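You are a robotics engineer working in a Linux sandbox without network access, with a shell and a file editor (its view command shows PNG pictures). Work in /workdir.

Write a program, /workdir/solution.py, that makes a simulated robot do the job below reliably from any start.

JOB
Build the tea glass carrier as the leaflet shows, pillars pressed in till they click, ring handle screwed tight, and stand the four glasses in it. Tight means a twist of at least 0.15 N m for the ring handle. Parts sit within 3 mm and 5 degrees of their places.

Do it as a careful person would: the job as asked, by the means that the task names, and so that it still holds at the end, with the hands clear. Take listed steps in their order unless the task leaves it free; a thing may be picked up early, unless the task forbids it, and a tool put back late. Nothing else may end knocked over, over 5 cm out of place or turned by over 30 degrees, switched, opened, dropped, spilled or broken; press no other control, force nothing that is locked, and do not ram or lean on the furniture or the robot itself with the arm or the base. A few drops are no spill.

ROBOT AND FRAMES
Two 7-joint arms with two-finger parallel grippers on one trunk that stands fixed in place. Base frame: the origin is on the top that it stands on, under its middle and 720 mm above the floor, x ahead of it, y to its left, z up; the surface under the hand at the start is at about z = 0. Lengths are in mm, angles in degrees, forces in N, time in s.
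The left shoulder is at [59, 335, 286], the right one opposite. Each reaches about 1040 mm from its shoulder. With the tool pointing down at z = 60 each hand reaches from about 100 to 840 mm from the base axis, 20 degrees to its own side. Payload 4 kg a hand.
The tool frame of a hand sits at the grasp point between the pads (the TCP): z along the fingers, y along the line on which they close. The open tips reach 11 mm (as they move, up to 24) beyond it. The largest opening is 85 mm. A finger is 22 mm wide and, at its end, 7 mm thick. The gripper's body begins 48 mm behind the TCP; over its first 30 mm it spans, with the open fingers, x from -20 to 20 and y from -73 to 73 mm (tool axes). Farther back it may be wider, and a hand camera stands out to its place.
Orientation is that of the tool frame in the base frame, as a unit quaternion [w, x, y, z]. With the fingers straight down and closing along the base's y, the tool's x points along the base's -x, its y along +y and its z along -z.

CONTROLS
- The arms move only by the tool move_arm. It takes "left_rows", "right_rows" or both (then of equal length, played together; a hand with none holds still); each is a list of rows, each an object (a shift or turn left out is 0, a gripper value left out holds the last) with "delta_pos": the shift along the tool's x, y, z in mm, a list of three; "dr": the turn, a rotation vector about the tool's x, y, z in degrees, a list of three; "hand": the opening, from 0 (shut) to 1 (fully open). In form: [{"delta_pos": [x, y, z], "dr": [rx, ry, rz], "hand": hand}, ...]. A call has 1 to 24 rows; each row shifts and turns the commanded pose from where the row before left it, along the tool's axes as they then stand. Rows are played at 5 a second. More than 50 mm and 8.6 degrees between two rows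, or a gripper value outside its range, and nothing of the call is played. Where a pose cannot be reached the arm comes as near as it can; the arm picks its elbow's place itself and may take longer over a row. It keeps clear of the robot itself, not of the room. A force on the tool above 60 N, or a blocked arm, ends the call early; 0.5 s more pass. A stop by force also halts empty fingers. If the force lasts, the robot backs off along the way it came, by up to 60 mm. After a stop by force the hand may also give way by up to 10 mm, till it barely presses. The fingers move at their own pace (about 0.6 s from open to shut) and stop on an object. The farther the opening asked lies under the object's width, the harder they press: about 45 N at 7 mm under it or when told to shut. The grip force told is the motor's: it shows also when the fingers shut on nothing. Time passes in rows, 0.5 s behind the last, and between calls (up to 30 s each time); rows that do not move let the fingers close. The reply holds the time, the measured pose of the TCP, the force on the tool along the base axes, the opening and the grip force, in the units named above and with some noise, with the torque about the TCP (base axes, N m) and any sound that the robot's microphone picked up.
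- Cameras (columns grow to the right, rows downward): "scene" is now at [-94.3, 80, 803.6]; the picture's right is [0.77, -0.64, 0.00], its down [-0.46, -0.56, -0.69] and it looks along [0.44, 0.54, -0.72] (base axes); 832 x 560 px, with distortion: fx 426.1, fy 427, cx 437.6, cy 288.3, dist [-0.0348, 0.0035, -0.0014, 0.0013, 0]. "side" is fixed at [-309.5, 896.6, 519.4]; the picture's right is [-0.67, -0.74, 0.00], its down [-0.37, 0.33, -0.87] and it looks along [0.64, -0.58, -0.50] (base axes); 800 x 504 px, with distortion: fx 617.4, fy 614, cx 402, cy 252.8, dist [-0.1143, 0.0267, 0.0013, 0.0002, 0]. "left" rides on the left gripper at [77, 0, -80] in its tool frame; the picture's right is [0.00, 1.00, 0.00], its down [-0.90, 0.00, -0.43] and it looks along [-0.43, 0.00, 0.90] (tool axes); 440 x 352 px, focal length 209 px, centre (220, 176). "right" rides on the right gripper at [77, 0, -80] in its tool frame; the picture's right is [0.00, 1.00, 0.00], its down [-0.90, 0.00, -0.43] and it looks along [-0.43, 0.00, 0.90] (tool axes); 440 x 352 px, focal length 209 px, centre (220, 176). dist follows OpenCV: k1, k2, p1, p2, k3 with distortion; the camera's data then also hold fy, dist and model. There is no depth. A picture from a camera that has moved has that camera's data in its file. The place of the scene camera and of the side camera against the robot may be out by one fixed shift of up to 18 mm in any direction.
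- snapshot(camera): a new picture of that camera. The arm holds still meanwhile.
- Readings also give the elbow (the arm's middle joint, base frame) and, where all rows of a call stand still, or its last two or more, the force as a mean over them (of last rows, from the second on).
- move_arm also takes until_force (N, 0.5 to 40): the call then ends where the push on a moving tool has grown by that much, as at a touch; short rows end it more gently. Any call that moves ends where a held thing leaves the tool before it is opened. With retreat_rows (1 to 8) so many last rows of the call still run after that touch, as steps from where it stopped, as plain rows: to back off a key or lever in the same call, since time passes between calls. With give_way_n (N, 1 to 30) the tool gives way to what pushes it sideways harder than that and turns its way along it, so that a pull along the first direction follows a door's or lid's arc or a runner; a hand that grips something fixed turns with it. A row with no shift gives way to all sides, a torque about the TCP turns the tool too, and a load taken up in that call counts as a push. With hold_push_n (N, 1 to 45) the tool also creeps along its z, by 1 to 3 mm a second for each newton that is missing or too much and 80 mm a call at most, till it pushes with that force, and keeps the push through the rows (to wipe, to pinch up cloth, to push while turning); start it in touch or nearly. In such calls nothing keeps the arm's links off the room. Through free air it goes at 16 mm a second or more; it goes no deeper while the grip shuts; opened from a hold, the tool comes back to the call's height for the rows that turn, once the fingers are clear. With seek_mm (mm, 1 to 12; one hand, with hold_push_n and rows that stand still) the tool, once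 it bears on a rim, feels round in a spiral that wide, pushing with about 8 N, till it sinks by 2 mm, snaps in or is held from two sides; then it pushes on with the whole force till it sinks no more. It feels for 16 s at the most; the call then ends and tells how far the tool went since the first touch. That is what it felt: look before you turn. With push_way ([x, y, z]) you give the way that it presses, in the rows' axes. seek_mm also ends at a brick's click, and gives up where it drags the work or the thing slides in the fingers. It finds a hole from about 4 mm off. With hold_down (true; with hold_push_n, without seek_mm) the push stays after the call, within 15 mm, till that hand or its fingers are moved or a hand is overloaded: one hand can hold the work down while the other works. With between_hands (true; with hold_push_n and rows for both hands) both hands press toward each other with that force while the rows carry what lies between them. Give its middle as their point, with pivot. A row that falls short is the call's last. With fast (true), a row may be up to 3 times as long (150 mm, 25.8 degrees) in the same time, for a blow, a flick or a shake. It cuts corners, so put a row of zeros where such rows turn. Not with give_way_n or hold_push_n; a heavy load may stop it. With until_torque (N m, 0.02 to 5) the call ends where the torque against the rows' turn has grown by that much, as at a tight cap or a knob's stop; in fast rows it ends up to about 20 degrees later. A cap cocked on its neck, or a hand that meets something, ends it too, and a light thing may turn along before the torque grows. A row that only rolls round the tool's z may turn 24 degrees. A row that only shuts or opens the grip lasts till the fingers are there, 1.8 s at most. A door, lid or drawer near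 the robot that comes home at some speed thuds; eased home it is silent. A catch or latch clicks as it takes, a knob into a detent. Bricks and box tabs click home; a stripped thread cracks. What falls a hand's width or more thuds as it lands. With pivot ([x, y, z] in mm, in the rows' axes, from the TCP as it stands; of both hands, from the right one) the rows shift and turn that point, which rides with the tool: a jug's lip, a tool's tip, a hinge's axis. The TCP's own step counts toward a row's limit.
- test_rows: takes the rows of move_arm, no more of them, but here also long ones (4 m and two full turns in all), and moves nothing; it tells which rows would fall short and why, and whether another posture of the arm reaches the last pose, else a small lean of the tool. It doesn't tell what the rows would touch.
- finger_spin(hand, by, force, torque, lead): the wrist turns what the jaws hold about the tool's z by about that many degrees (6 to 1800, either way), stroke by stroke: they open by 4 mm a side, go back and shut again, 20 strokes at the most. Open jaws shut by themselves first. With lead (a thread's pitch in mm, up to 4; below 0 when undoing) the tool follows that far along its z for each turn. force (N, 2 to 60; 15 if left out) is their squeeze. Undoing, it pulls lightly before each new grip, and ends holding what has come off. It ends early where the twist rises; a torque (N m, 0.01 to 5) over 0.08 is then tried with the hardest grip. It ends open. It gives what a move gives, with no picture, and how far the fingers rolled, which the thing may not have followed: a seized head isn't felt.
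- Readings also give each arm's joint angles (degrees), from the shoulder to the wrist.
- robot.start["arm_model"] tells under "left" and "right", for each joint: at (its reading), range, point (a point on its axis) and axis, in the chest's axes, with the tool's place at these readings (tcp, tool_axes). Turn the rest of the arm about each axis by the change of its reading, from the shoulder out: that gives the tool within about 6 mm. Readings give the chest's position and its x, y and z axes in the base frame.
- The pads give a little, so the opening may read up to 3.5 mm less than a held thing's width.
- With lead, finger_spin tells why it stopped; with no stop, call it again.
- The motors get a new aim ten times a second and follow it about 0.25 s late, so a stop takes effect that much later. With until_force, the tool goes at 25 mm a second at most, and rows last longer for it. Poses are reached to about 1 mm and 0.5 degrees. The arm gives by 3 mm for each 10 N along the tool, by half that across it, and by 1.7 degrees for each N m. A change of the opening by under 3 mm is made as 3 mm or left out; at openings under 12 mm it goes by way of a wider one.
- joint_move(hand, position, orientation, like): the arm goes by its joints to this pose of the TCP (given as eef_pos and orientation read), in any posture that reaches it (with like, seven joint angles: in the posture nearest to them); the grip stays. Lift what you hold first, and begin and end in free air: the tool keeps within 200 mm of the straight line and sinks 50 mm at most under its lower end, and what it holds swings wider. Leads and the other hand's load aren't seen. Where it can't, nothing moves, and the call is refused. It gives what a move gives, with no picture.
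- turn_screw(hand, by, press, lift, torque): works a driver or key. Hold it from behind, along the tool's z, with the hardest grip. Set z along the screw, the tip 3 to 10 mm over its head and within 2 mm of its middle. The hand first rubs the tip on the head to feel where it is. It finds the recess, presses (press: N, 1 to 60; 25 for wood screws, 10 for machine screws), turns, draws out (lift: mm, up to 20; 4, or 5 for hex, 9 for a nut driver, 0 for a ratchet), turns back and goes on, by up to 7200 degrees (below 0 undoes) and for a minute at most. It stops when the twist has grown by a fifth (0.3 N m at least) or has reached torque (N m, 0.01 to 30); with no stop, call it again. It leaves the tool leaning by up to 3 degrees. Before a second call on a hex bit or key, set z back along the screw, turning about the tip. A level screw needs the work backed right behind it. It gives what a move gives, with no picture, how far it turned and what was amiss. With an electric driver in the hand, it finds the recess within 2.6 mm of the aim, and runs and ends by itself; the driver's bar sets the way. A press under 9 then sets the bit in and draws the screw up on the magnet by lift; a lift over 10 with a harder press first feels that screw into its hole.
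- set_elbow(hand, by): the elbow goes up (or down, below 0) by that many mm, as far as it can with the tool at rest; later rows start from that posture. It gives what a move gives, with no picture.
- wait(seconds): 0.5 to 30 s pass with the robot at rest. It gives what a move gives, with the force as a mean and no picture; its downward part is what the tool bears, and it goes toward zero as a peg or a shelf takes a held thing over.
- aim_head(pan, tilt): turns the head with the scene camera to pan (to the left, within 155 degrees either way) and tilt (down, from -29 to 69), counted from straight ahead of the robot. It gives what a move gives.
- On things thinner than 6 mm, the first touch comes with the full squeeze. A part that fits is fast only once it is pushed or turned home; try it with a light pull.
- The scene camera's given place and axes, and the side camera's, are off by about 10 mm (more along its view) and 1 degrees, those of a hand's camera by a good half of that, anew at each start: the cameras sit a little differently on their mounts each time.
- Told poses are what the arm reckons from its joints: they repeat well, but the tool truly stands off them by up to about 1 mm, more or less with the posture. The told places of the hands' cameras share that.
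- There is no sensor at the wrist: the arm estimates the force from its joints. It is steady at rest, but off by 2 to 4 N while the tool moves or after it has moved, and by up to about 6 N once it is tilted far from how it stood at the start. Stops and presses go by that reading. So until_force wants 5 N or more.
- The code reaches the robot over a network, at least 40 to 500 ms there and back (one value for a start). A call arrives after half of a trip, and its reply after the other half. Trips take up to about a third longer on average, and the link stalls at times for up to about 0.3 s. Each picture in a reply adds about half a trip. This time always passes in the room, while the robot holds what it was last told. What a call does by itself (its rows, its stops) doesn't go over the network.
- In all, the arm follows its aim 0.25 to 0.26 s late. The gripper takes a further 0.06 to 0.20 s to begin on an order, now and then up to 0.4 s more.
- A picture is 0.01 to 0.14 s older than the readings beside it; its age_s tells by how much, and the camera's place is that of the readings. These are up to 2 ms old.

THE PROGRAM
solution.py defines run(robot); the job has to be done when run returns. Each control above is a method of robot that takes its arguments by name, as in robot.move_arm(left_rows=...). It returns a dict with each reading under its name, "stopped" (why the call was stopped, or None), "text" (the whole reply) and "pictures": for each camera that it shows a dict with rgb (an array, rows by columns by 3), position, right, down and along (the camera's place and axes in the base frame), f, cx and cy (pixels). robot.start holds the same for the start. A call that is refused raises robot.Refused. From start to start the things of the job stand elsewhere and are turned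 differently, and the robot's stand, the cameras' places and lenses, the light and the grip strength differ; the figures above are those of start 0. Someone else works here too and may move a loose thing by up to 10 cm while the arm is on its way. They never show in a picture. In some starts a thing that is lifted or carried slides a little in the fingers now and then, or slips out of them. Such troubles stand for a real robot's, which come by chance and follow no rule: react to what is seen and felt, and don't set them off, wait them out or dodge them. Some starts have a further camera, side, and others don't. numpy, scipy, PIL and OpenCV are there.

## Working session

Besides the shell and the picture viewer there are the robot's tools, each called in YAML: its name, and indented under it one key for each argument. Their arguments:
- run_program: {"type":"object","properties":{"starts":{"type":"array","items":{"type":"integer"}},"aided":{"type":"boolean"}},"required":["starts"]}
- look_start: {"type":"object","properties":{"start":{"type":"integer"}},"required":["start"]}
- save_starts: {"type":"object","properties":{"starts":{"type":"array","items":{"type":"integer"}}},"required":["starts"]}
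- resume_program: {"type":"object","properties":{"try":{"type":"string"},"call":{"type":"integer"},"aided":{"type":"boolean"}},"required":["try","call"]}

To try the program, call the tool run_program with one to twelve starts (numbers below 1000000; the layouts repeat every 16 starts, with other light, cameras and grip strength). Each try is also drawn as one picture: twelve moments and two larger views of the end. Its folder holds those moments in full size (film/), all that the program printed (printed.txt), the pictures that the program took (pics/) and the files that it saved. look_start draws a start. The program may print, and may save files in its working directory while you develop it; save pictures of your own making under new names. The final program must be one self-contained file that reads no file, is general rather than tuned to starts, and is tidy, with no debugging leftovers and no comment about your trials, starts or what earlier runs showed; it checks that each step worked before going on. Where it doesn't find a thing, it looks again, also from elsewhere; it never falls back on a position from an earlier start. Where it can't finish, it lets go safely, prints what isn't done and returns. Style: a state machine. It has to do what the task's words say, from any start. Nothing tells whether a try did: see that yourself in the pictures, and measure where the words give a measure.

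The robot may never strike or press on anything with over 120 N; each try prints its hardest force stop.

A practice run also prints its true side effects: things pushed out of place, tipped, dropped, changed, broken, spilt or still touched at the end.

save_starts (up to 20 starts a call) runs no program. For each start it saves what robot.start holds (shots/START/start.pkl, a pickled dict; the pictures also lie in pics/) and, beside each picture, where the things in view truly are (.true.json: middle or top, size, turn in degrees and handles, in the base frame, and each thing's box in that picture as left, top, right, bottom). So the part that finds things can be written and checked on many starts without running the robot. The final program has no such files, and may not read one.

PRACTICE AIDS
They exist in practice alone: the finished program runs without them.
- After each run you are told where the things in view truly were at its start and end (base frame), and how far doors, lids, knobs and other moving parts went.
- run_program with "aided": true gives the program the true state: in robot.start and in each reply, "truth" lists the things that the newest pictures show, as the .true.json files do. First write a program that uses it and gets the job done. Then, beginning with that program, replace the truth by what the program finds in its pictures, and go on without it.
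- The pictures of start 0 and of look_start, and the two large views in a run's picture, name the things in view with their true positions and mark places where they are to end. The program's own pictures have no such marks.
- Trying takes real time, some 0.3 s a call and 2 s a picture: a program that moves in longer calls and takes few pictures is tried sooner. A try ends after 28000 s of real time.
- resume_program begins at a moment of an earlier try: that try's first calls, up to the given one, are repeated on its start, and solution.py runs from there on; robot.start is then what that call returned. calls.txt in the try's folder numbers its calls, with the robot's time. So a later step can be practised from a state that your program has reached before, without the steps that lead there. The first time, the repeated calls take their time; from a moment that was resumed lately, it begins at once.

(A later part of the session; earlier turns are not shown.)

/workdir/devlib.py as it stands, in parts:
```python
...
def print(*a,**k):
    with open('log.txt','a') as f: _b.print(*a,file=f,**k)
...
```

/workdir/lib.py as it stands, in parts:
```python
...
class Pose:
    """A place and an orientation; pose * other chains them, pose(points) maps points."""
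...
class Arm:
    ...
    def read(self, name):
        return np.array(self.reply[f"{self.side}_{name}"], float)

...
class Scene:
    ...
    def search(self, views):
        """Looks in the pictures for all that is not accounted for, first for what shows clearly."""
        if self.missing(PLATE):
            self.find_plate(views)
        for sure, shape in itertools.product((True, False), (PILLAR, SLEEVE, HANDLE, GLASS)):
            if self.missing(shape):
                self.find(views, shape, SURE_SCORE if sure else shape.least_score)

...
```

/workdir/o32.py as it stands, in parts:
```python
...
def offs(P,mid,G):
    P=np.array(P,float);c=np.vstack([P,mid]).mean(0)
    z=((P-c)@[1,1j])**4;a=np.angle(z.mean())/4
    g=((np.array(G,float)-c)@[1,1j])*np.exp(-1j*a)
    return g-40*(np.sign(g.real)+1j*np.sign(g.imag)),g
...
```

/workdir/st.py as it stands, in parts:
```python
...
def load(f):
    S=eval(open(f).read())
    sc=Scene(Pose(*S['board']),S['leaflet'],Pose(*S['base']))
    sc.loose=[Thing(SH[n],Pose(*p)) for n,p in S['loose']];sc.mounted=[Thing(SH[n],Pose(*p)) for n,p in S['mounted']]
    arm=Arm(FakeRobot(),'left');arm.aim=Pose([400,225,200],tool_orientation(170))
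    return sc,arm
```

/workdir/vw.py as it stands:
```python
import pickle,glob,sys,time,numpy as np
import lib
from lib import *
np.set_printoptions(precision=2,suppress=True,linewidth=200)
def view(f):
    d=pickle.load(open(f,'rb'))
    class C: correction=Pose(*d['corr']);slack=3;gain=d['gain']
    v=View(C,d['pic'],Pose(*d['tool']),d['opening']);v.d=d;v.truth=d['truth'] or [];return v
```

View /workdir/v/a.png

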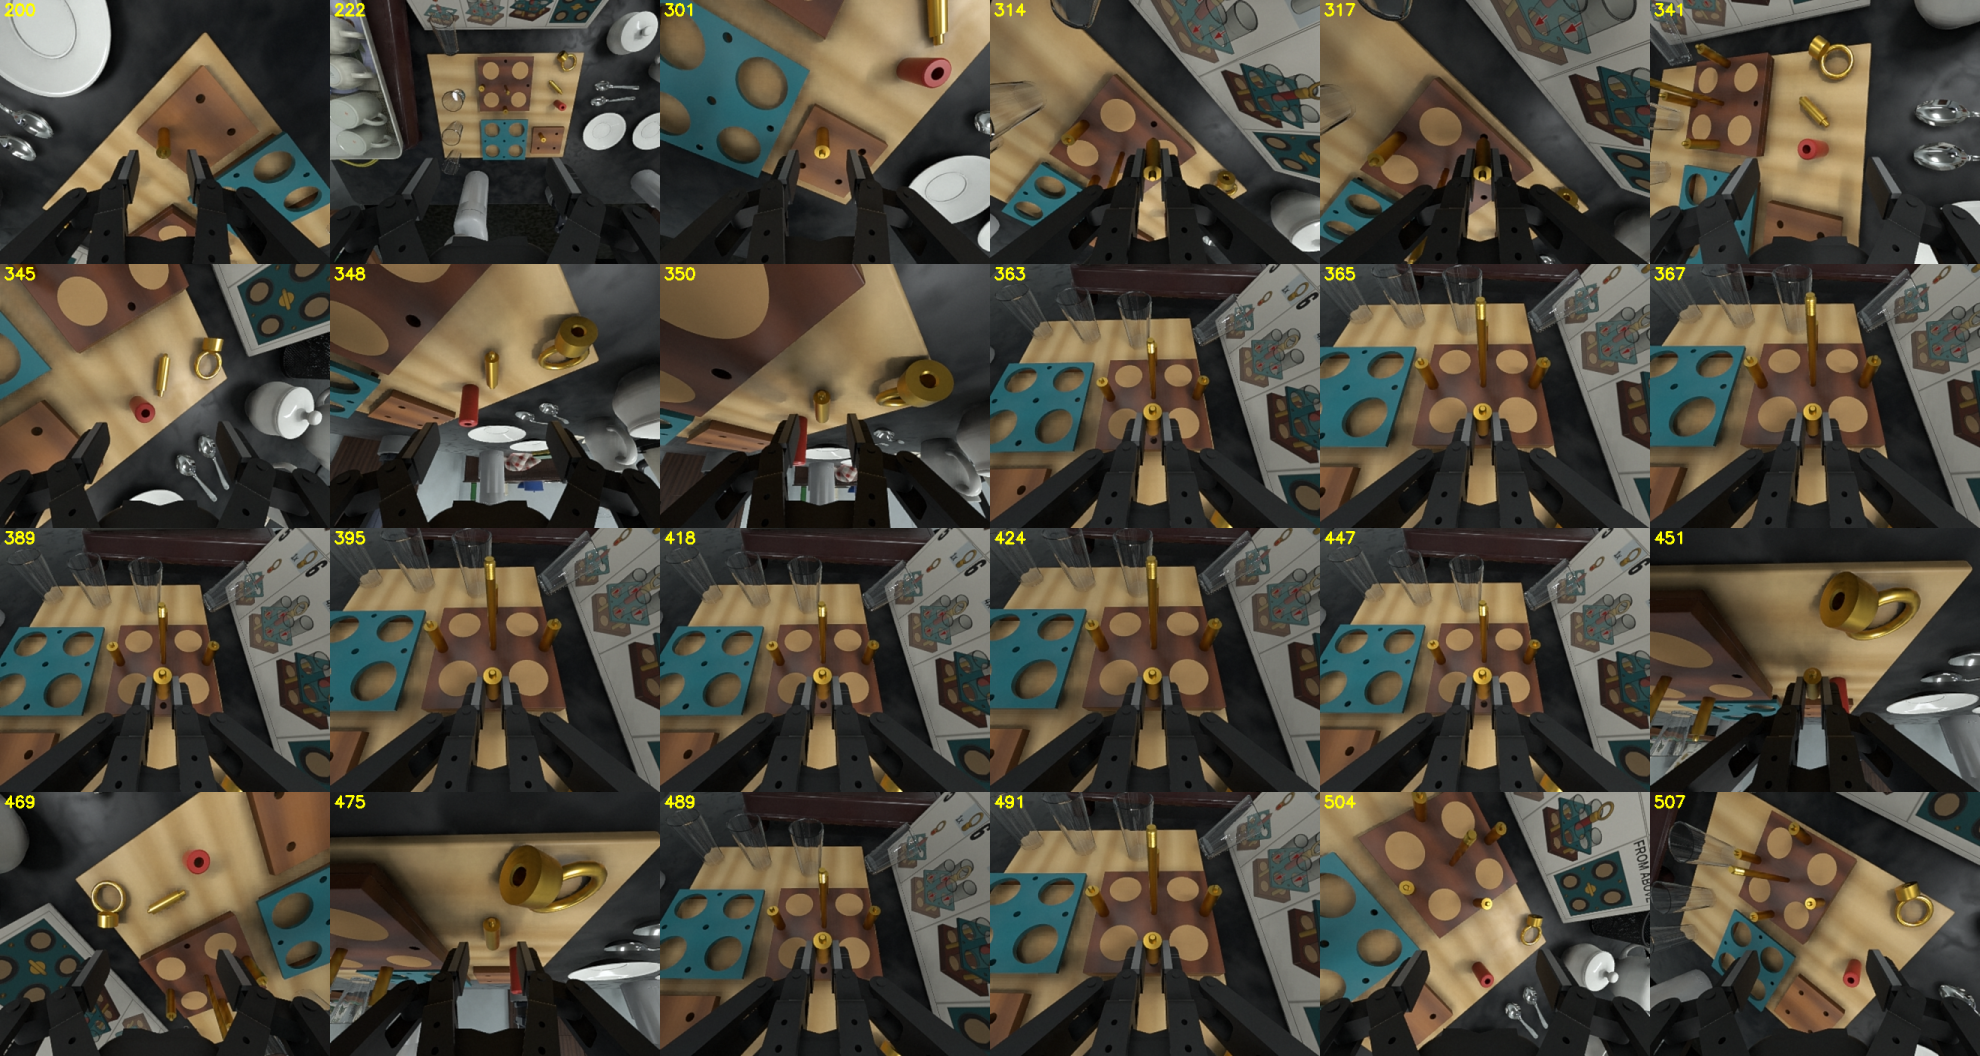

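```bash
cd /workdir; python3 - <<'E'
import pickle,glob,re
for r in sorted(glob.glob('runs/*')):
    m=re.search(r'start(\d+)',r)
    if m and int(m.group(1))%16 in(7,3):
        F=sorted(glob.glob(r+'/view*.pkl'))
        L=[(i,t['centre']) for i,f in enumerate(F[:12]) for t in pickle.load(open(f,'rb')).get('truth') or [] if 'leaflet' in t['name']]
        if L: print(r,int(m.group(1))%16,L[0])
E
```

```text
runs/009_start19 3 (1, [662.0, 173.0, 133.0])
runs/009_start7 7 (1, [655.0, 216.0, 133.0])
runs/015_start35 3 (1, [662.0, 173.0, 133.0])
runs/017_start51 3 (1, [662.0, 173.0, 133.0])
runs/017_start55 7 (1, [655.0, 216.0, 133.0])
runs/018_start67 3 (1, [662.0, 173.0, 133.0])
runs/023_start83 3 (1, [662.0, 173.0, 133.0])
runs/023_start87 7 (1, [655.0, 216.0, 133.0])
runs/024_start83 3 (1, [662.0, 173.0, 133.0])
runs/024_start87 7 (1, [655.0, 216.0, 133.0])
runs/026_start99 3 (1, [662.0, 173.0, 133.0])
```

run_program:
  starts: [4008,4009,4010,4011,4012,4013,4014,4015,4016,4017,4018,4019]

```text
start 4008: the program ran to its end; ended at 1186 s after 693 calls; force stops 0; side effects: none; picture: runs/032_start4008/film.png
truly, at the start (base frame, mm): teal hole plate middle [249.0, 225.0, 22.0], turned -90.0 degrees; red sleeve middle [472.0, 67.0, 34.0], turned -93.0 degrees; tea glass middle [210.0, 406.0, 52.0], turned -8.0 degrees; tea glass middle [291.0, 364.0, 52.0], turned -104.0 degrees; tea glass middle [382.0, 395.0, 52.0], turned -141.0 degrees; tea glass middle [499.0, 361.0, 52.0], turned -157.0 degrees; brass pillar middle [217.0, 107.0, 41.0], turned -90.0 degrees; brass pillar middle [217.0, 52.0, 41.0], turned -90.0 degrees; brass pillar middle [272.0, 107.0, 41.0], turned -90.0 degrees; brass pillar middle [272.0, 52.0, 41.0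], turned -90.0 degrees; ring handle middle [421.0, 104.0, 18.0], turned 96.0 degrees; mug middle [383.0, 575.0, 124.0], turned -128.0 degrees; tea cup middle [473.0, 581.0, 116.0], turned -97.0 degrees; mug middle [314.0, 582.0, 124.0], turned -114.0 degrees; tea cup middle [547.0, 573.0, 116.0], turned -92.0 degrees; serving tray middle [450.0, 650.0, 100.0], turned -90.0 degrees
truly, at the end (base frame, mm): teal hole plate middle [428.0, 226.0, 74.0], turned -88.0 degrees; red sleeve middle [428.0, 226.0, 102.0], turned -77.0 degrees; tea glass middle [469.0, 187.0, 72.0], turned -51.0 degrees; tea glass middle [389.0, 185.0, 72.0], turned -162.0 degrees; tea glass middle [386.0, 264.0, 72.0], turned -154.0 degrees; tea glass middle [468.0, 267.0, 72.0], turned 130.0 degrees; brass pillar middle [492.0, 227.0, 49.0], turned -88.0 degrees; brass pillar middle [430.0, 161.0, 49.0], turned -43.0 degrees; brass pillar middle [426.0, 289.0, 49.0], turned -73.0 degrees; brass pillar middle [364.0, 223.0, 49.0], turned -59.0 degrees; ring handle middle [428.0, 225.0, 157.0], turned -120.0 degrees; carrier base middle [428.0, 225.0, 73.0], turned -88.0 degrees; pale parts board middle [343.0, 225.0, 11.0], turned -90.0 degrees; glass carrier leaflet middle [665.0, 225.0, 133.0], turned -90.0 degrees; tea bag middle [382.0, -325.0, 4.0], turned 24.0 degrees; saucer middle [275.0, -270.0, 9.0], turned -90.0 degrees
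The carrier is built and the four glasses stand in it.

start 4009: the simulator could not run this start; take another

start 4010: the program ran to its end; ended at 1116 s after 728 calls; force stops 0; side effects: none; picture: runs/032_start4010/film.png
truly, at the start (base frame, mm): teal hole plate middle [249.0, 225.0, 22.0], turned -90.0 degrees; red sleeve middle [500.0, 86.0, 34.0], turned -162.0 degrees; tea glass middle [125.0, 426.0, 23.0], turned 79.0 degrees; tea glass middle [299.0, 380.0, 52.0], turned -90.0 degrees; tea glass middle [403.0, 367.0, 52.0], turned -70.0 degrees; tea glass middle [480.0, 350.0, 52.0], turned 83.0 degrees; brass pillar middle [217.0, 107.0, 41.0], turned -90.0 degrees; brass pillar middle [217.0, 52.0, 41.0], turned -90.0 degrees; brass pillar middle [272.0, 107.0, 41.0], turned -90.0 degrees; brass pillar middle [272.0, 52.0, 41.0], turned -90.0 degrees; ring handle middle [401.0, 61.0, 18.0], turned 77.0 degrees; mug middle [383.0, 575.0, 124.0], turned -128.0 degrees; tea cup middle [473.0, 581.0, 116.0], turned -97.0 degrees; mug middle [314.0, 582.0, 124.0], turned -114.0 degrees; serving tray middle [450.0, 650.0, 100.0], turned -90.0 degrees; tea cup middle [547.0, 573.0, 116.0], turned -92.0 degrees
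truly, at the end (base frame, mm): teal hole plate middle [429.0, 226.0, 74.0], turned -90.0 degrees; red sleeve middle [429.0, 226.0, 102.0], turned -145.0 degrees; tea glass middle [468.0, 185.0, 72.0], turned -144.0 degrees; tea glass middle [389.0, 184.0, 72.0], turned -135.0 degrees; tea glass middle [387.0, 265.0, 72.0], turned -85.0 degrees; tea glass middle [468.0, 266.0, 72.0], turned 8.0 degrees; brass pillar middle [365.0, 225.0, 49.0], turned -90.0 degrees; brass pillar middle [429.0, 161.0, 49.0], turned -45.0 degrees; brass pillar middle [428.0, 289.0, 49.0], turned 135.0 degrees; brass pillar middle [493.0, 225.0, 49.0], turned -60.0 degrees; ring handle middle [429.0, 225.0, 157.0], turned -126.0 degrees; carrier base middle [429.0, 225.0, 73.0], turned -90.0 degrees; pale parts board middle [343.0, 225.0, 11.0], turned -90.0 degrees; glass carrier leaflet middle [662.0, 220.0, 133.0], turned -90.0 degrees; tea bag middle [382.0, -325.0, 4.0], turned 24.0 degrees; saucer middle [275.0, -270.0, 9.0], turned -90.0 degrees
The carrier is built and the four glasses stand in it.

start 4011: the program ran to its end; ended at 1238 s after 778 calls; force stops 0; side effects: none; picture: runs/032_start4011/film.png
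truly, at the start (base frame, mm): teal hole plate middle [199.0, 175.0, 22.0], turned -90.0 degrees; red sleeve middle [371.0, 57.0, 34.0], turned -5.0 degrees; tea glass middle [164.0, 330.0, 52.0], turned -90.0 degrees; tea glass middle [249.0, 330.0, 52.0], turned -90.0 degrees; tea glass middle [341.0, 356.0, 52.0], turned 85.0 degrees; tea glass middle [500.0, 345.0, 43.0], turned -17.0 degrees; brass pillar middle [167.0, 57.0, 41.0], turned -90.0 degrees; brass pillar middle [167.0, 2.0, 41.0], turned -90.0 degrees; brass pillar middle [222.0, 57.0, 41.0], turned -90.0 degrees; brass pillar middle [222.0, 2.0, 41.0], turned -90.0 degrees; ring handle middle [454.0, -10.0, 18.0], turned 34.0 degrees; tea cup middle [423.0, 531.0, 116.0], turned -97.0 degrees; mug middle [333.0, 525.0, 124.0], turned -128.0 degrees; tea cup middle [497.0, 523.0, 116.0], turned -92.0 degrees; mug middle [264.0, 532.0, 124.0], turned -114.0 degrees; serving tray middle [400.0, 600.0, 100.0], turned -90.0 degrees
truly, at the end (base frame, mm): teal hole plate middle [377.0, 174.0, 74.0], turned -89.0 degrees; red sleeve middle [377.0, 174.0, 102.0], turned -6.0 degrees; tea glass middle [418.0, 135.0, 72.0], turned -125.0 degrees; tea glass middle [418.0, 215.0, 72.0], turned -73.0 degrees; tea glass middle [340.0, 133.0, 72.0], turned 57.0 degrees; tea glass middle [337.0, 212.0, 72.0], turned 66.0 degrees; brass pillar middle [376.0, 238.0, 49.0], turned -13.0 degrees; brass pillar middle [314.0, 172.0, 49.0], turned -89.0 degrees; brass pillar middle [442.0, 176.0, 49.0], turned -88.0 degrees; brass pillar middle [380.0, 110.0, 49.0], turned -44.0 degrees; ring handle middle [378.0, 174.0, 157.0], turned -119.0 degrees; carrier base middle [378.0, 174.0, 73.0], turned -88.0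 degrees; pale parts board middle [292.0, 174.0, 11.0], turned -90.0 degrees; milk jug middle [430.0, -250.0, 50.0], turned 60.0 degrees; tea bag middle [332.0, -375.0, 4.0], turned 24.0 degrees; glass carrier leaflet middle [615.0, 175.0, 133.0], turned -90.0 degrees
Setback: the glass is not where it was.
The carrier is built and the four glasses stand in it.

start 4012: the program ran to its end; ended at 921 s after 674 calls; force stops 0; side effects: none; picture: runs/032_start4012/film.png
truly, at the start (base frame, mm): teal hole plate middle [249.0, 225.0, 22.0], turned -90.0 degrees; red sleeve middle [494.0, 94.0, 34.0], turned -4.0 degrees; tea glass middle [211.0, 393.0, 52.0], turned 101.0 degrees; tea glass middle [312.0, 362.0, 52.0], turned -84.0 degrees; tea glass middle [396.0, 403.0, 52.0], turned 17.0 degrees; tea glass middle [497.0, 344.0, 52.0], turned -170.0 degrees; brass pillar middle [217.0, 107.0, 41.0], turned -90.0 degrees; brass pillar middle [217.0, 52.0, 41.0], turned -90.0 degrees; brass pillar middle [272.0, 107.0, 41.0], turned -90.0 degrees; brass pillar middle [272.0, 52.0, 41.0], turned -90.0 degrees; ring handle middle [397.0, 91.0, 18.0], turned 149.0 degrees; mug middle [383.0, 575.0, 124.0], turned -128.0 degrees; tea cup middle [473.0, 581.0, 116.0], turned -97.0 degrees; mug middle [314.0, 582.0, 124.0], turned -114.0 degrees; tea cup middle [547.0, 573.0, 116.0], turned -92.0 degrees; serving tray middle [450.0, 650.0, 100.0], turned -90.0 degrees
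truly, at the end (base frame, mm): teal hole plate middle [429.0, 225.0, 74.0], turned -89.0 degrees; red sleeve middle [429.0, 225.0, 102.0], turned 11.0 degrees; tea glass middle [389.0, 182.0, 72.0], turned -49.0 degrees; tea glass middle [468.0, 265.0, 72.0], turned -113.0 degrees; tea glass middle [389.0, 264.0, 72.0], turned 77.0 degrees; tea glass middle [470.0, 184.0, 72.0], turned 56.0 degrees; brass pillar middle [365.0, 223.0, 49.0], turned -59.0 degrees; brass pillar middle [428.0, 288.0, 49.0], turned -74.0 degrees; brass pillar middle [430.0, 160.0, 49.0], turned -59.0 degrees; brass pillar middle [493.0, 225.0, 49.0], turned -89.0 degrees; ring handle middle [429.0, 224.0, 157.0], turned -130.0 degrees; carrier base middle [429.0, 224.0, 73.0], turned -89.0 degrees; pale parts board middle [343.0, 225.0, 11.0], turned -90.0 degrees; glass carrier leaflet middle [665.0, 225.0, 133.0], turned -90.0 degrees; tea bag middle [382.0, -325.0, 4.0], turned 24.0 degrees; saucer middle [275.0, -270.0, 9.0], turned -90.0 degrees
The carrier is built and the four glasses stand in it.

start 4013: the program ran to its end; ended at 1625 s after 1004 calls; force stops 0; side effects: none; picture: runs/032_start4013/film.png
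truly, at the start (base frame, mm): teal hole plate middle [199.0, 175.0, 22.0], turned -90.0 degrees; red sleeve middle [456.0, -23.0, 34.0], turned -153.0 degrees; tea glass middle [164.0, 330.0, 52.0], turned -90.0 degrees; tea glass middle [249.0, 330.0, 52.0], turned -90.0 degrees; tea glass middle [334.0, 302.0, 52.0], turned -172.0 degrees; tea glass middle [433.0, 322.0, 52.0], turned 47.0 degrees; brass pillar middle [167.0, 57.0, 41.0], turned -90.0 degrees; brass pillar middle [167.0, 2.0, 41.0], turned -90.0 degrees; brass pillar middle [222.0, 57.0, 41.0], turned -90.0 degrees; brass pillar middle [222.0, 2.0, 41.0], turned -90.0 degrees; ring handle middle [400.0, -20.0, 18.0], turned -85.0 degrees; tea cup middle [423.0, 531.0, 116.0], turned -97.0 degrees; mug middle [333.0, 525.0, 124.0], turned -128.0 degrees; tea cup middle [497.0, 523.0, 116.0], turned -92.0 degrees; serving tray middle [400.0, 600.0, 100.0], turned -90.0 degrees; mug middle [264.0, 532.0, 124.0], turned -114.0 degrees
truly, at the end (base frame, mm): teal hole plate middle [385.0, 173.0, 74.0], turned -87.0 degrees; red sleeve middle [385.0, 174.0, 102.0], turned -135.0 degrees; tea glass middle [342.0, 212.0, 72.0], turned 154.0 degrees; tea glass middle [425.0, 135.0, 72.0], turned -120.0 degrees; tea glass middle [346.0, 131.0, 72.0], turned 120.0 degrees; tea glass middle [421.0, 215.0, 72.0], turned 94.0 degrees; brass pillar middle [448.0, 177.0, 49.0], turned 3.0 degrees; brass pillar middle [320.0, 170.0, 49.0], turned -12.0 degrees; brass pillar middle [387.0, 110.0, 49.0], turned -98.0 degrees; brass pillar middle [380.0, 238.0, 49.0], turned -12.0 degrees; ring handle middle [384.0, 174.0, 157.0], turned -147.0 degrees; carrier base middle [384.0, 174.0, 73.0], turned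 -87.0 degrees; pale parts board middle [295.0, 174.0, 11.0], turned -90.0 degrees; milk jug middle [430.0, -250.0, 50.0], turned 60.0 degrees; glass carrier leaflet middle [615.0, 175.0, 133.0], turned -90.0 degrees; tea bag middle [332.0, -375.0, 4.0], turned 24.0 degrees
Setback: the move was stopped (stopped in row 5 (left hand): the held thing left the tool; the commanded pose is now the measured one).
Setback: the move was stopped (stopped in row 4 (left hand): the held thing left the tool; the commanded pose is now the measured one).
The carrier is built and the four glasses stand in it.

start 4014: the program ran to its end; ended at 1051 s after 755 calls; force stops 0; side effects: none; picture: runs/032_start4014/film.png
truly, at the start (base frame, mm): teal hole plate middle [249.0, 225.0, 22.0], turned -90.0 degrees; red sleeve middle [481.0, 23.0, 34.0], turned 160.0 degrees; tea glass middle [208.0, 344.0, 52.0], turned 3.0 degrees; tea glass middle [299.0, 380.0, 52.0], turned -90.0 degrees; tea glass middle [392.0, 359.0, 52.0], turned -61.0 degrees; tea glass middle [548.0, 378.0, 43.0], turned -100.0 degrees; brass pillar middle [217.0, 107.0, 41.0], turned -90.0 degrees; brass pillar middle [217.0, 52.0, 41.0], turned -90.0 degrees; brass pillar middle [272.0, 107.0, 41.0], turned -90.0 degrees; brass pillar middle [272.0, 52.0, 41.0], turned -90.0 degrees; ring handle middle [526.0, 59.0, 13.0], turned -76.0 degrees; tea cup middle [473.0, 581.0, 116.0], turned -97.0 degrees; mug middle [383.0, 575.0, 124.0], turned -128.0 degrees; tea cup middle [547.0, 573.0, 116.0], turned -92.0 degrees; serving tray middle [450.0, 650.0, 100.0], turned -90.0 degrees; mug middle [314.0, 582.0, 124.0], turned -114.0 degrees
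truly, at the end (base frame, mm): teal hole plate middle [427.0, 226.0, 74.0], turned -81.0 degrees; red sleeve middle [427.0, 226.0, 102.0], turned -178.0 degrees; tea glass middle [394.0, 180.0, 72.0], turned -105.0 degrees; tea glass middle [462.0, 271.0, 72.0], turned -125.0 degrees; tea glass middle [473.0, 192.0, 72.0], turned -177.0 degrees; tea glass middle [382.0, 259.0, 72.0], turned -5.0 degrees; brass pillar middle [364.0, 216.0, 49.0], turned -81.0 degrees; brass pillar middle [418.0, 289.0, 49.0], turned -6.0 degrees; brass pillar middle [438.0, 163.0, 49.0], turned -51.0 degrees; brass pillar middle [491.0, 236.0, 49.0], turned -81.0 degrees; ring handle middle [428.0, 226.0, 157.0], turned -134.0 degrees; carrier base middle [428.0, 226.0, 73.0], turned -81.0 degrees; pale parts board middle [343.0, 225.0, 11.0], turned -90.0 degrees; glass carrier leaflet middle [665.0, 225.0, 133.0], turned -90.0 degrees; tea bag middle [382.0, -325.0, 4.0], turned 24.0 degrees; saucer middle [275.0, -270.0, 9.0], turned -90.0 degrees
The carrier is built and the four glasses stand in it.

start 4015: the simulator could not run this start; take another

start 4016: the program ran to its end; ended at 984 s after 708 calls; force stops 0; side effects: none; picture: runs/032_start4016/film.png
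truly, at the start (base frame, mm): teal hole plate middle [249.0, 425.0, 22.0], turned -90.0 degrees; red sleeve middle [504.0, 252.0, 34.0], turned 98.0 degrees; tea glass middle [107.0, 595.0, 23.0], turned 92.0 degrees; tea glass middle [309.0, 605.0, 52.0], turned 90.0 degrees; tea glass middle [384.0, 580.0, 52.0], turned -90.0 degrees; tea glass middle [551.0, 562.0, 44.0], turned -165.0 degrees; brass pillar middle [217.0, 307.0, 41.0], turned -90.0 degrees; brass pillar middle [217.0, 252.0, 41.0], turned -90.0 degrees; brass pillar middle [272.0, 307.0, 41.0], turned -90.0 degrees; brass pillar middle [272.0, 252.0, 41.0], turned -90.0 degrees; ring handle middle [397.0, 287.0, 18.0], turned -47.0 degrees; milk jug middle [480.0, 0.0, 50.0], turned 60.0 degrees; mug middle [383.0, 775.0, 124.0], turned -128.0 degrees; tea cup middle [473.0, 781.0, 116.0], turned -97.0 degrees; sugar bowl lid middle [550.0, 125.0, 76.0], turned -90.0 degrees; teaspoon middle [380.0, 90.0, 7.0], turned 93.0 degrees
truly, at the end (base frame, mm): teal hole plate middle [432.0, 426.0, 74.0], turned -89.0 degrees; red sleeve middle [432.0, 425.0, 102.0], turned 129.0 degrees; tea glass middle [472.0, 386.0, 72.0], turned -148.0 degrees; tea glass middle [391.0, 384.0, 72.0], turned 16.0 degrees; tea glass middle [390.0, 465.0, 72.0], turned -105.0 degrees; tea glass middle [470.0, 466.0, 72.0], turned -154.0 degrees; brass pillar middle [432.0, 361.0, 49.0], turned -119.0 degrees; brass pillar middle [495.0, 426.0, 49.0], turned -44.0 degrees; brass pillar middle [367.0, 424.0, 49.0], turned 45.0 degrees; brass pillar middle [430.0, 489.0, 49.0], turned -56.0 degrees; ring handle middle [431.0, 425.0, 157.0], turned -89.0 degrees; carrier base middle [431.0, 425.0, 73.0], turned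 -89.0 degrees; mug middle [383.0, 775.0, 124.0], turned -128.0 degrees; glass carrier leaflet middle [665.0, 425.0, 133.0], turned -90.0 degrees; tea cup middle [473.0, 781.0, 116.0], turned -97.0 degrees; tea cup middle [547.0, 773.0, 116.0], turned -92.0 degrees
The carrier is built and the four glasses stand in it.

start 4017: the program ran to its end; ended at 1261 s after 786 calls; force stops 0; side effects: none; picture: runs/032_start4017/film.png
truly, at the start (base frame, mm): teal hole plate middle [249.0, 225.0, 22.0], turned -90.0 degrees; red sleeve middle [538.0, 137.0, 25.0], turned -114.0 degrees; tea glass middle [185.0, 398.0, 52.0], turned -70.0 degrees; tea glass middle [299.0, 380.0, 52.0], turned -90.0 degrees; tea glass middle [384.0, 380.0, 52.0], turned -90.0 degrees; tea glass middle [469.0, 380.0, 52.0], turned -90.0 degrees; brass pillar middle [217.0, 107.0, 41.0], turned -90.0 degrees; brass pillar middle [217.0, 52.0, 41.0], turned -90.0 degrees; brass pillar middle [272.0, 107.0, 41.0], turned -90.0 degrees; brass pillar middle [272.0, 52.0, 41.0], turned -90.0 degrees; ring handle middle [514.0, 49.0, 13.0], turned -149.0 degrees; mug middle [383.0, 575.0, 124.0], turned -128.0 degrees; mug middle [314.0, 582.0, 124.0], turned -114.0 degrees; tea cup middle [473.0, 581.0, 116.0], turned -97.0 degrees; tea cup middle [547.0, 573.0, 116.0], turned -92.0 degrees; sugar bowl lid middle [550.0, -75.0, 76.0], turned -90.0 degrees
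truly, at the end (base frame, mm): teal hole plate middle [432.0, 224.0, 74.0], turned -91.0 degrees; red sleeve middle [431.0, 223.0, 102.0], turned -114.0 degrees; tea glass middle [471.0, 183.0, 72.0], turned -116.0 degrees; tea glass middle [392.0, 184.0, 72.0], turned -151.0 degrees; tea glass middle [392.0, 264.0, 72.0], turned -105.0 degrees; tea glass middle [472.0, 264.0, 72.0], turned -166.0 degrees; brass pillar middle [367.0, 225.0, 49.0], turned -99.0 degrees; brass pillar middle [432.0, 288.0, 49.0], turned -15.0 degrees; brass pillar middle [495.0, 223.0, 49.0], turned -91.0 degrees; brass pillar middle [430.0, 160.0, 49.0], turned -46.0 degrees; ring handle middle [431.0, 224.0, 157.0], turned -125.0 degrees; carrier base middle [431.0, 224.0, 73.0], turned -91.0 degrees; glass carrier leaflet middle [665.0, 225.0, 133.0], turned -90.0 degrees; pale parts board middle [343.0, 224.0, 11.0], turned -90.0 degrees; tea bag middle [382.0, -325.0, 4.0], turned 24.0 degrees; saucer middle [275.0, -270.0, 9.0], turned -90.0 degrees
Setback: the move was stopped (stopped in row 3 (left hand): the held thing left the tool; the commanded pose is now the measured one).
The carrier is built and the four glasses stand in it.

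start 4018: the program ran to its end; ended at 968 s after 671 calls; force stops 0; side effects: none; picture: runs/032_start4018/film.png
truly, at the start (base frame, mm): teal hole plate middle [249.0, 225.0, 22.0], turned -90.0 degrees; red sleeve middle [493.0, 107.0, 34.0], turned 129.0 degrees; tea glass middle [203.0, 349.0, 52.0], turned -14.0 degrees; tea glass middle [299.0, 380.0, 52.0], turned -90.0 degrees; tea glass middle [384.0, 380.0, 52.0], turned -90.0 degrees; tea glass middle [460.0, 354.0, 52.0], turned -84.0 degrees; brass pillar middle [217.0, 107.0, 41.0], turned -90.0 degrees; brass pillar middle [217.0, 52.0, 41.0], turned -90.0 degrees; brass pillar middle [272.0, 107.0, 41.0], turned -90.0 degrees; brass pillar middle [272.0, 52.0, 41.0], turned -90.0 degrees; ring handle middle [384.0, 33.0, 18.0], turned -167.0 degrees; mug middle [383.0, 575.0, 124.0], turned -128.0 degrees; mug middle [314.0, 582.0, 124.0], turned -114.0 degrees; tea cup middle [473.0, 581.0, 116.0], turned -97.0 degrees; tea cup middle [547.0, 573.0, 116.0], turned -92.0 degrees; sugar bowl lid middle [550.0, -75.0, 76.0], turned -90.0 degrees
truly, at the end (base frame, mm): teal hole plate middle [427.0, 225.0, 74.0], turned -88.0 degrees; red sleeve middle [427.0, 225.0, 102.0], turned 146.0 degrees; tea glass middle [468.0, 187.0, 72.0], turned -87.0 degrees; tea glass middle [389.0, 183.0, 72.0], turned -148.0 degrees; tea glass middle [387.0, 263.0, 72.0], turned -89.0 degrees; tea glass middle [466.0, 266.0, 72.0], turned -157.0 degrees; brass pillar middle [430.0, 161.0, 49.0], turned -28.0 degrees; brass pillar middle [364.0, 223.0, 49.0], turned -88.0 degrees; brass pillar middle [492.0, 227.0, 49.0], turned -58.0 degrees; brass pillar middle [426.0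, 289.0, 49.0], turned -73.0 degrees; ring handle middle [428.0, 225.0, 157.0], turned -120.0 degrees; carrier base middle [428.0, 225.0, 73.0], turned -88.0 degrees; pale parts board middle [343.0, 225.0, 11.0], turned -90.0 degrees; glass carrier leaflet middle [665.0, 225.0, 133.0], turned -90.0 degrees; tea bag middle [382.0, -325.0, 4.0], turned 24.0 degrees; saucer middle [275.0, -270.0, 9.0], turned -90.0 degrees
The carrier is built and the four glasses stand in it.

start 4019: the program ran to its end; ended at 1282 s after 770 calls; force stops 0; side effects: none; picture: runs/032_start4019/film.png
truly, at the start (base frame, mm): teal hole plate middle [249.0, 175.0, 22.0], turned -90.0 degrees; red sleeve middle [537.0, 20.0, 11.0], turned -89.0 degrees; tea glass middle [206.0, 338.0, 52.0], turned -95.0 degrees; tea glass middle [299.0, 330.0, 52.0], turned -90.0 degrees; tea glass middle [429.0, 292.0, 52.0], turned -175.0 degrees; tea glass middle [546.0, 319.0, 43.0], turned 79.0 degrees; brass pillar middle [217.0, 57.0, 41.0], turned -90.0 degrees; brass pillar middle [217.0, 2.0, 41.0], turned -90.0 degrees; brass pillar middle [272.0, 57.0, 41.0], turned -90.0 degrees; brass pillar middle [272.0, 2.0, 41.0], turned -90.0 degrees; ring handle middle [411.0, 0.0, 18.0], turned 146.0 degrees; mug middle [383.0, 525.0, 124.0], turned -128.0 degrees; tea cup middle [473.0, 531.0, 116.0], turned -97.0 degrees; tea cup middle [547.0, 523.0, 116.0], turned -92.0 degrees; mug middle [314.0, 532.0, 124.0], turned -114.0 degrees; serving tray middle [450.0, 600.0, 100.0], turned -90.0 degrees
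truly, at the end (base frame, mm): teal hole plate middle [436.0, 173.0, 74.0], turned -89.0 degrees; red sleeve middle [436.0, 173.0, 102.0], turned 88.0 degrees; tea glass middle [474.0, 133.0, 72.0], turned -125.0 degrees; tea glass middle [475.0, 213.0, 72.0], turned -105.0 degrees; tea glass middle [395.0, 213.0, 72.0], turned -130.0 degrees; tea glass middle [395.0, 132.0, 72.0], turned -89.0 degrees; brass pillar middle [371.0, 173.0, 49.0], turned -90.0 degrees; brass pillar middle [499.0, 173.0, 49.0], turned -45.0 degrees; brass pillar middle [435.0, 237.0, 49.0], turned 135.0 degrees; brass pillar middle [435.0, 109.0, 49.0], turned -45.0 degrees; ring handle middle [435.0, 173.0, 157.0], turned -143.0 degrees; carrier base middle [435.0, 173.0, 73.0], turned -90.0 degrees; pale parts board middle [345.0, 173.0, 11.0], turned -90.0 degrees; milk jug middle [480.0, -250.0, 50.0], turned 60.0 degrees; glass carrier leaflet middle [662.0, 173.0, 133.0], turned -90.0 degrees; saucer middle [275.0, -320.0, 9.0], turned -90.0 degrees
The carrier is built and the four glasses stand in it.
```

```bash
cd /workdir; ls -d runs/03*; ls -la runs/032_start4009 runs/032_start4015 2>&1 | head -30; cat > o40.py <<'E'
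from o32 import *
R={4008:([(492,227),(430,161),(426,289),(364,223)],[(428,225)]*2,[(469,187),(389,185),(386,264),(468,267)]),
4010:([(365,225),(429,161),(428,289),(493,225)],[(429,225)]*2,[(468,185),(389,184),(387,265),(468,266)]),
4011:([(376,238),(314,172),(442,176),(380,110)],[(378,174)]*2,[(418,135),(418,215),(340,133),(337,212)]),
4012:([(365,223),(428,288),(430,160),(493,225)],[(429,224)]*2,[(389,182),(468,265),(389,264),(470,184)]),
4013:([(448,177),(320,170),(387,110),(380,238)],[(384,174)]*2,[(342,212),(425,135),(346,131),(421,215)]),
4014:([(364,216),(418,289),(438,163),(491,236)],[(428,226)]*2,[(394,180),(462,271),(473,192),(382,259)]),
4016:([(432,361),(495,426),(367,424),(430,489)],[(431,425)]*2,[(472,386),(391,384),(390,465),(470,466)]),
4017:([(367,225),(432,288),(495,223),(430,160)],[(431,224)]*2,[(471,183),(392,184),(392,264),(472,264)]),
4018:([(430,161),(364,223),(492,227),(426,289)],[(428,225)]*2,[(468,187),(389,183),(387,263),(466,266)]),
4019:([(371,173),(499,173),(435,237),(435,109)],[(435,173)]*2,[(474,133),(475,213),(395,213),(395,132)])}
for k,v in R.items(): print(k,abs(offs(*v)[0]))
E
python3 o40.py
```

```text
runs/030_start300
runs/030_start301
runs/030_start302
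runs/030_start303
runs/030_start304
runs/030_start305
runs/030_start306
runs/030_start307
runs/030_start308
runs/030_start309
runs/030_start310
runs/030_start311
runs/032_start4008
runs/032_start4009
runs/032_start4010
runs/032_start4011
runs/032_start4012
runs/032_start4013
runs/032_start4014
runs/032_start4015
runs/032_start4016
runs/032_start4017
runs/032_start4018
runs/032_start4019
runs/032_start4009:
total 124
drwxr-xr-x   4 agent agent  4096 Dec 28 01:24 .
drwxr-xr-x 133 agent agent  4096 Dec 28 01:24 ..
drwxr-xr-x   2 agent agent 12288 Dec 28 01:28 .link
drwxr-xr-x   2 agent agent  4096 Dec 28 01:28 pics
-rw-r--r--   1 agent agent   136 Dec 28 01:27 printed.txt
-rw-r--r--   1 agent agent 94613 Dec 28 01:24 solution.py

runs/032_start4015:
total 112
drwxr-xr-x   4 agent agent  4096 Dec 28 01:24 .
drwxr-xr-x 133 agent agent  4096 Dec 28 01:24 ..
drwxr-xr-x   2 agent agent  4096 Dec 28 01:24 .link
drwxr-xr-x   2 agent agent  4096 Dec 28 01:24 pics
-rw-r--r--   1 agent agent     0 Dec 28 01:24 printed.txt
-rw-r--r--   1 agent agent 94613 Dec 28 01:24 solution.py
4008 [0.8 1.3 0.8 1.5]
4010 [1.  0.8 1.7 1.1]
4011 [1.3 1.3 0.8 0.8]
4012 [1.5 0.5 0.9 0.7]
4013 [0.5 1.4 0.7 1.1]
4014 [0.6 1.2 0.9 0.3]
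4016 [0.5 0.7 0.7 0.5]
4017 [0.7 1.7 0.7 0.7]
4018 [1.4 0.8 0.8 0.8]
4019 [1. 0. 0. 1.]
```

```bash
cd /workdir; cat runs/032_start4009/printed.txt; ls runs/032_start4009/pics | grep png | sort -n | tr '\n' ' '; echo; ls runs/032_start4015/pics; python3 - <<'E'
import glob,cv2,numpy as np
F=sorted(glob.glob('runs/032_start4009/pics/*_left.png'),key=lambda f:int(f.split('/')[-1].split('_')[0]))[-24:]
I=[cv2.imread(f) for f in F]
for i,f in zip(I,F): cv2.putText(i,f.split('/')[-1][:-9],(5,20),0,.7,(0,255,255),2)
I=[cv2.resize(i,None,fx=.75,fy=.75,interpolation=cv2.INTER_AREA) for i in I]
cv2.imwrite('v/a.png',np.vstack([np.hstack(I[i:i+6]) for i in range(0,24,6)]))
E
```

```text
Setback: the move was stopped (stopped in row 5 (left hand): the held thing left the tool; the commanded pose is now the measured one).
000_left.png 000_right.png 000_scene.png 000_side.png 005_left.png 009_left.png 012_left.png 014_left.png 016_left.png 019_left.png 021_left.png 026_left.png 031_left.png 034_left.png 039_left.png 044_left.png 048_left.png 053_left.png 058_left.png 062_left.png 066_left.png 070_left.png 075_left.png 078_left.png 083_left.png 088_left.png 091_left.png 097_left.png 102_left.png 104_left.png 127_left.png 131_left.png 134_left.png 139_left.png 142_left.png 146_left.png 150_left.png 154_left.png 157_left.png 162_left.png 166_left.png 171_left.png 174_left.png 178_left.png 181_left.png 
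000_left.json
000_left.png
000_right.json
000_right.png
000_scene.json
000_scene.png
000_side.json
000_side.png
007_left.json
007_left.png
011_left.json
011_left.png
014_left.json
014_left.png
016_left.json
016_left.png
018_left.json
018_left.png
021_left.json
021_left.png
023_left.json
023_left.png
029_left.json
029_left.png
034_left.json
034_left.png
037_left.json
037_left.png
042_left.json
042_left.png
047_left.json
047_left.png
051_left.json
051_left.png
056_left.json
056_left.png
061_left.json
061_left.png
064_left.json
064_left.png
068_left.json
068_left.png
```

View /workdir/v/a.png

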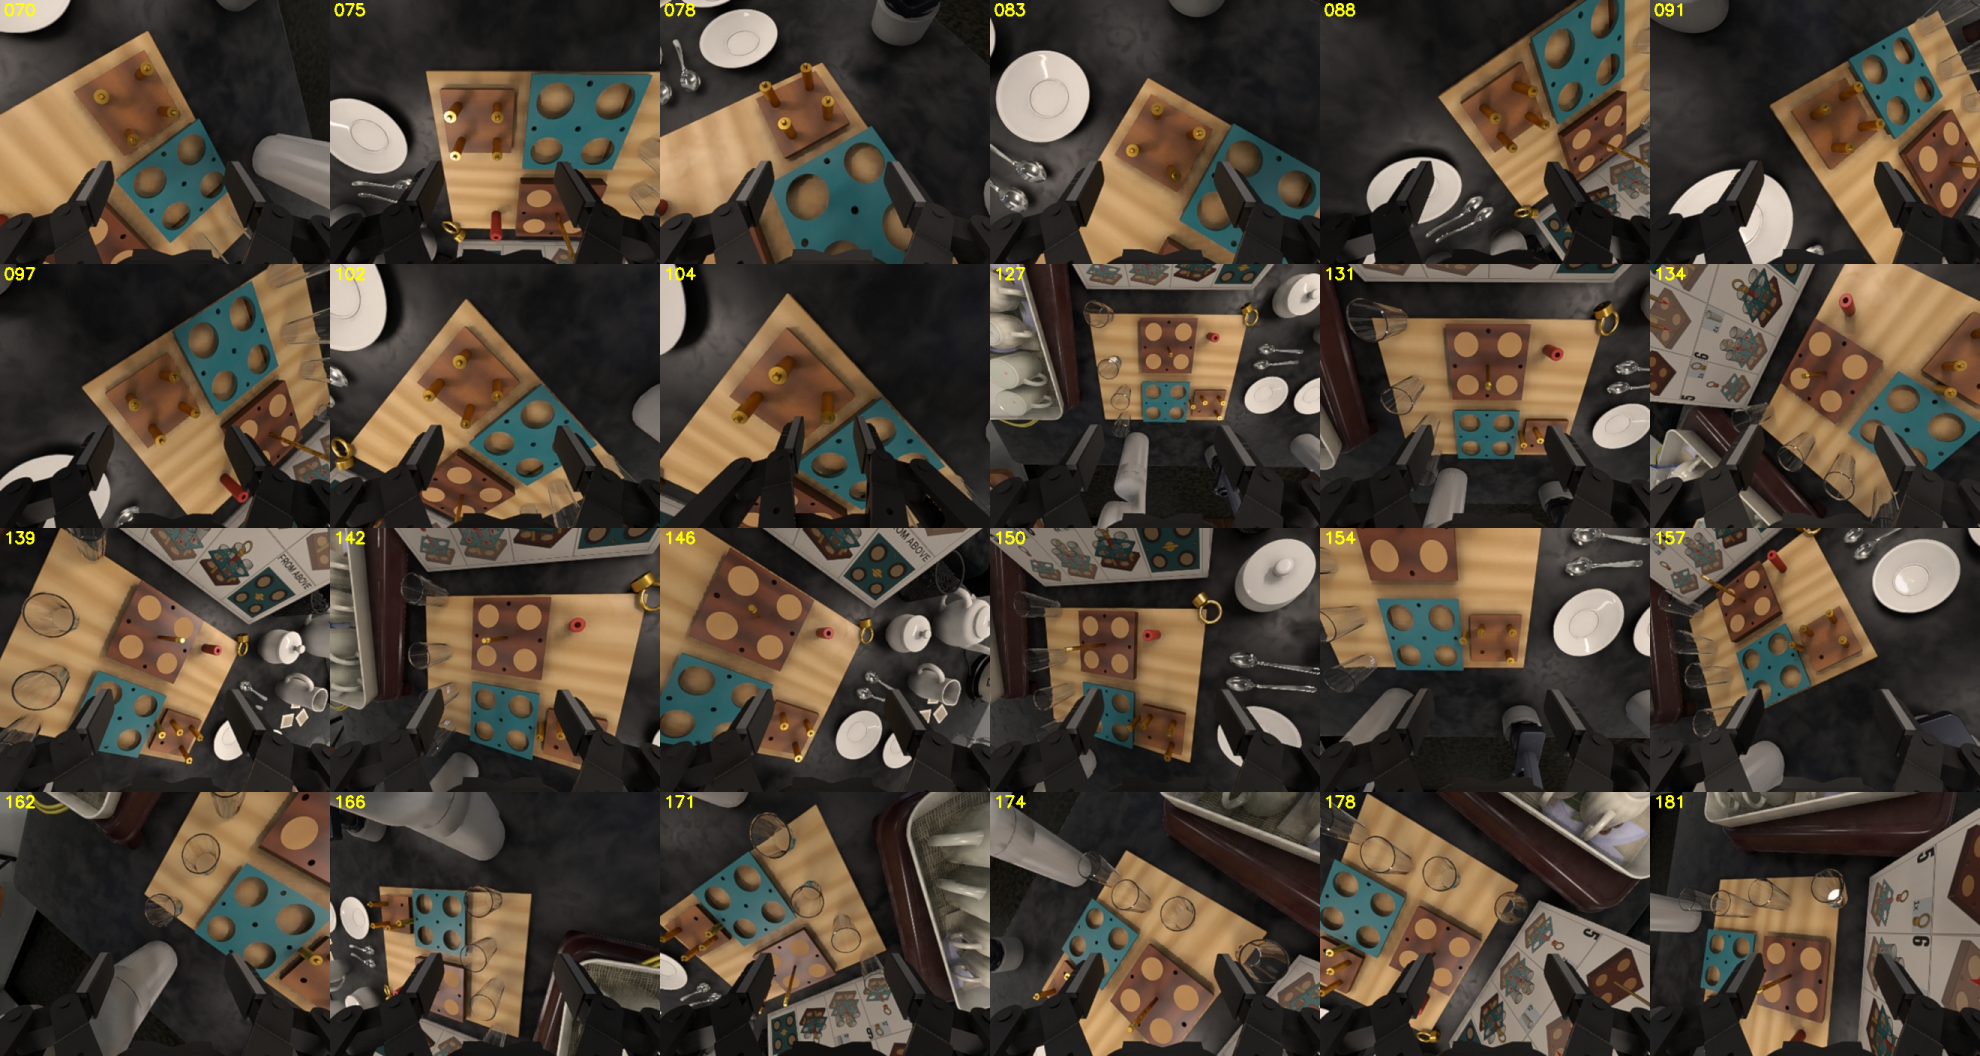

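```bash
cd /workdir; free -m; cat > o41.py <<'E'
from vw import *
import lib,resource,builtins
lib.print=lambda *a,**k:None
r=sys.argv[1];S=eval(open(r+'/state00.txt').read())
F=sorted(glob.glob(r+'/view*.pkl'));V=[view(f) for f in F[:17]]
for v in V: v.camera.correction=Pose(*S['corr']);v.camera.gain=np.array(S['gain'],np.float32)
sc=Scene(Pose(*S['board']),S['leaflet'],Pose(*S['base']))
m0=resource.getrusage(0).ru_maxrss/1024;t=time.process_time();w=time.time();sc.search(V)
builtins.print(r,len(sc.loose),'cpu %.1f wall %.1f'%(time.process_time()-t,time.time()-w),'MB',m0,resource.getrusage(0).ru_maxrss/1024)
E
for r in runs/029_start222 runs/029_start237 runs/028_start223; do python3 o41.py $r; done; ls -l --time-style=full-iso runs/032_start4015/pics/{007,068}_left.png runs/032_start4009/pics/{005,066,070,181}_left.png runs/032_start4014/pics/*.png | sort -k7 | head -34 | awk '{print $7,$9}'
(for i in $(seq 1 400); do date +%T; ps -eo rss,pcpu,comm --sort=-rss | head -4 | tail -3 | tr '\n' ';'; free -m | sed -n 2p; sleep 3; done > mem.txt 2>&1 &)
```

```text
               total        used        free      shared  buff/cache   available
Mem:            3984         372        3354          13         514        3612
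Swap:              0           0           0
runs/029_start222 11 cpu 82.9 wall 83.0 MB 122.5078125 444.6328125
runs/029_start237 11 cpu 27.1 wall 27.2 MB 122.96484375 426.30859375
runs/028_start223 11 cpu 50.9 wall 51.0 MB 122.62109375 359.24609375
00:00:00.000000000 runs/032_start4009/pics/005_left.png
00:00:00.000000000 runs/032_start4009/pics/066_left.png
00:00:00.000000000 runs/032_start4009/pics/070_left.png
00:00:00.000000000 runs/032_start4009/pics/181_left.png
00:00:00.000000000 runs/032_start4014/pics/000_left.png
00:00:00.000000000 runs/032_start4014/pics/000_right.png
00:00:00.000000000 runs/032_start4014/pics/000_scene.png
00:00:00.000000000 runs/032_start4014/pics/000_side.png
00:00:00.000000000 runs/032_start4014/pics/008_left.png
00:00:00.000000000 runs/032_start4014/pics/012_left.png
00:00:00.000000000 runs/032_start4014/pics/014_left.png
00:00:00.000000000 runs/032_start4014/pics/017_left.png
00:00:00.000000000 runs/032_start4014/pics/019_left.png
00:00:00.000000000 runs/032_start4014/pics/021_left.png
00:00:00.000000000 runs/032_start4014/pics/024_left.png
00:00:00.000000000 runs/032_start4014/pics/028_left.png
00:00:00.000000000 runs/032_start4014/pics/033_left.png
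00:00:00.000000000 runs/032_start4014/pics/036_left.png
00:00:00.000000000 runs/032_start4014/pics/041_left.png
00:00:00.000000000 runs/032_start4014/pics/046_left.png
00:00:00.000000000 runs/032_start4014/pics/049_left.png
00:00:00.000000000 runs/032_start4014/pics/054_left.png
00:00:00.000000000 runs/032_start4014/pics/058_left.png
00:00:00.000000000 runs/032_start4014/pics/062_left.png
00:00:00.000000000 runs/032_start4014/pics/065_left.png
00:00:00.000000000 runs/032_start4014/pics/069_left.png
00:00:00.000000000 runs/032_start4014/pics/074_left.png
00:00:00.000000000 runs/032_start4014/pics/077_left.png
00:00:00.000000000 runs/032_start4014/pics/082_left.png
00:00:00.000000000 runs/032_start4014/pics/086_left.png
00:00:00.000000000 runs/032_start4014/pics/089_left.png
00:00:00.000000000 runs/032_start4014/pics/094_left.png
00:00:00.000000000 runs/032_start4014/pics/099_left.png
00:00:00.000000000 runs/032_start4014/pics/103_left.png
```

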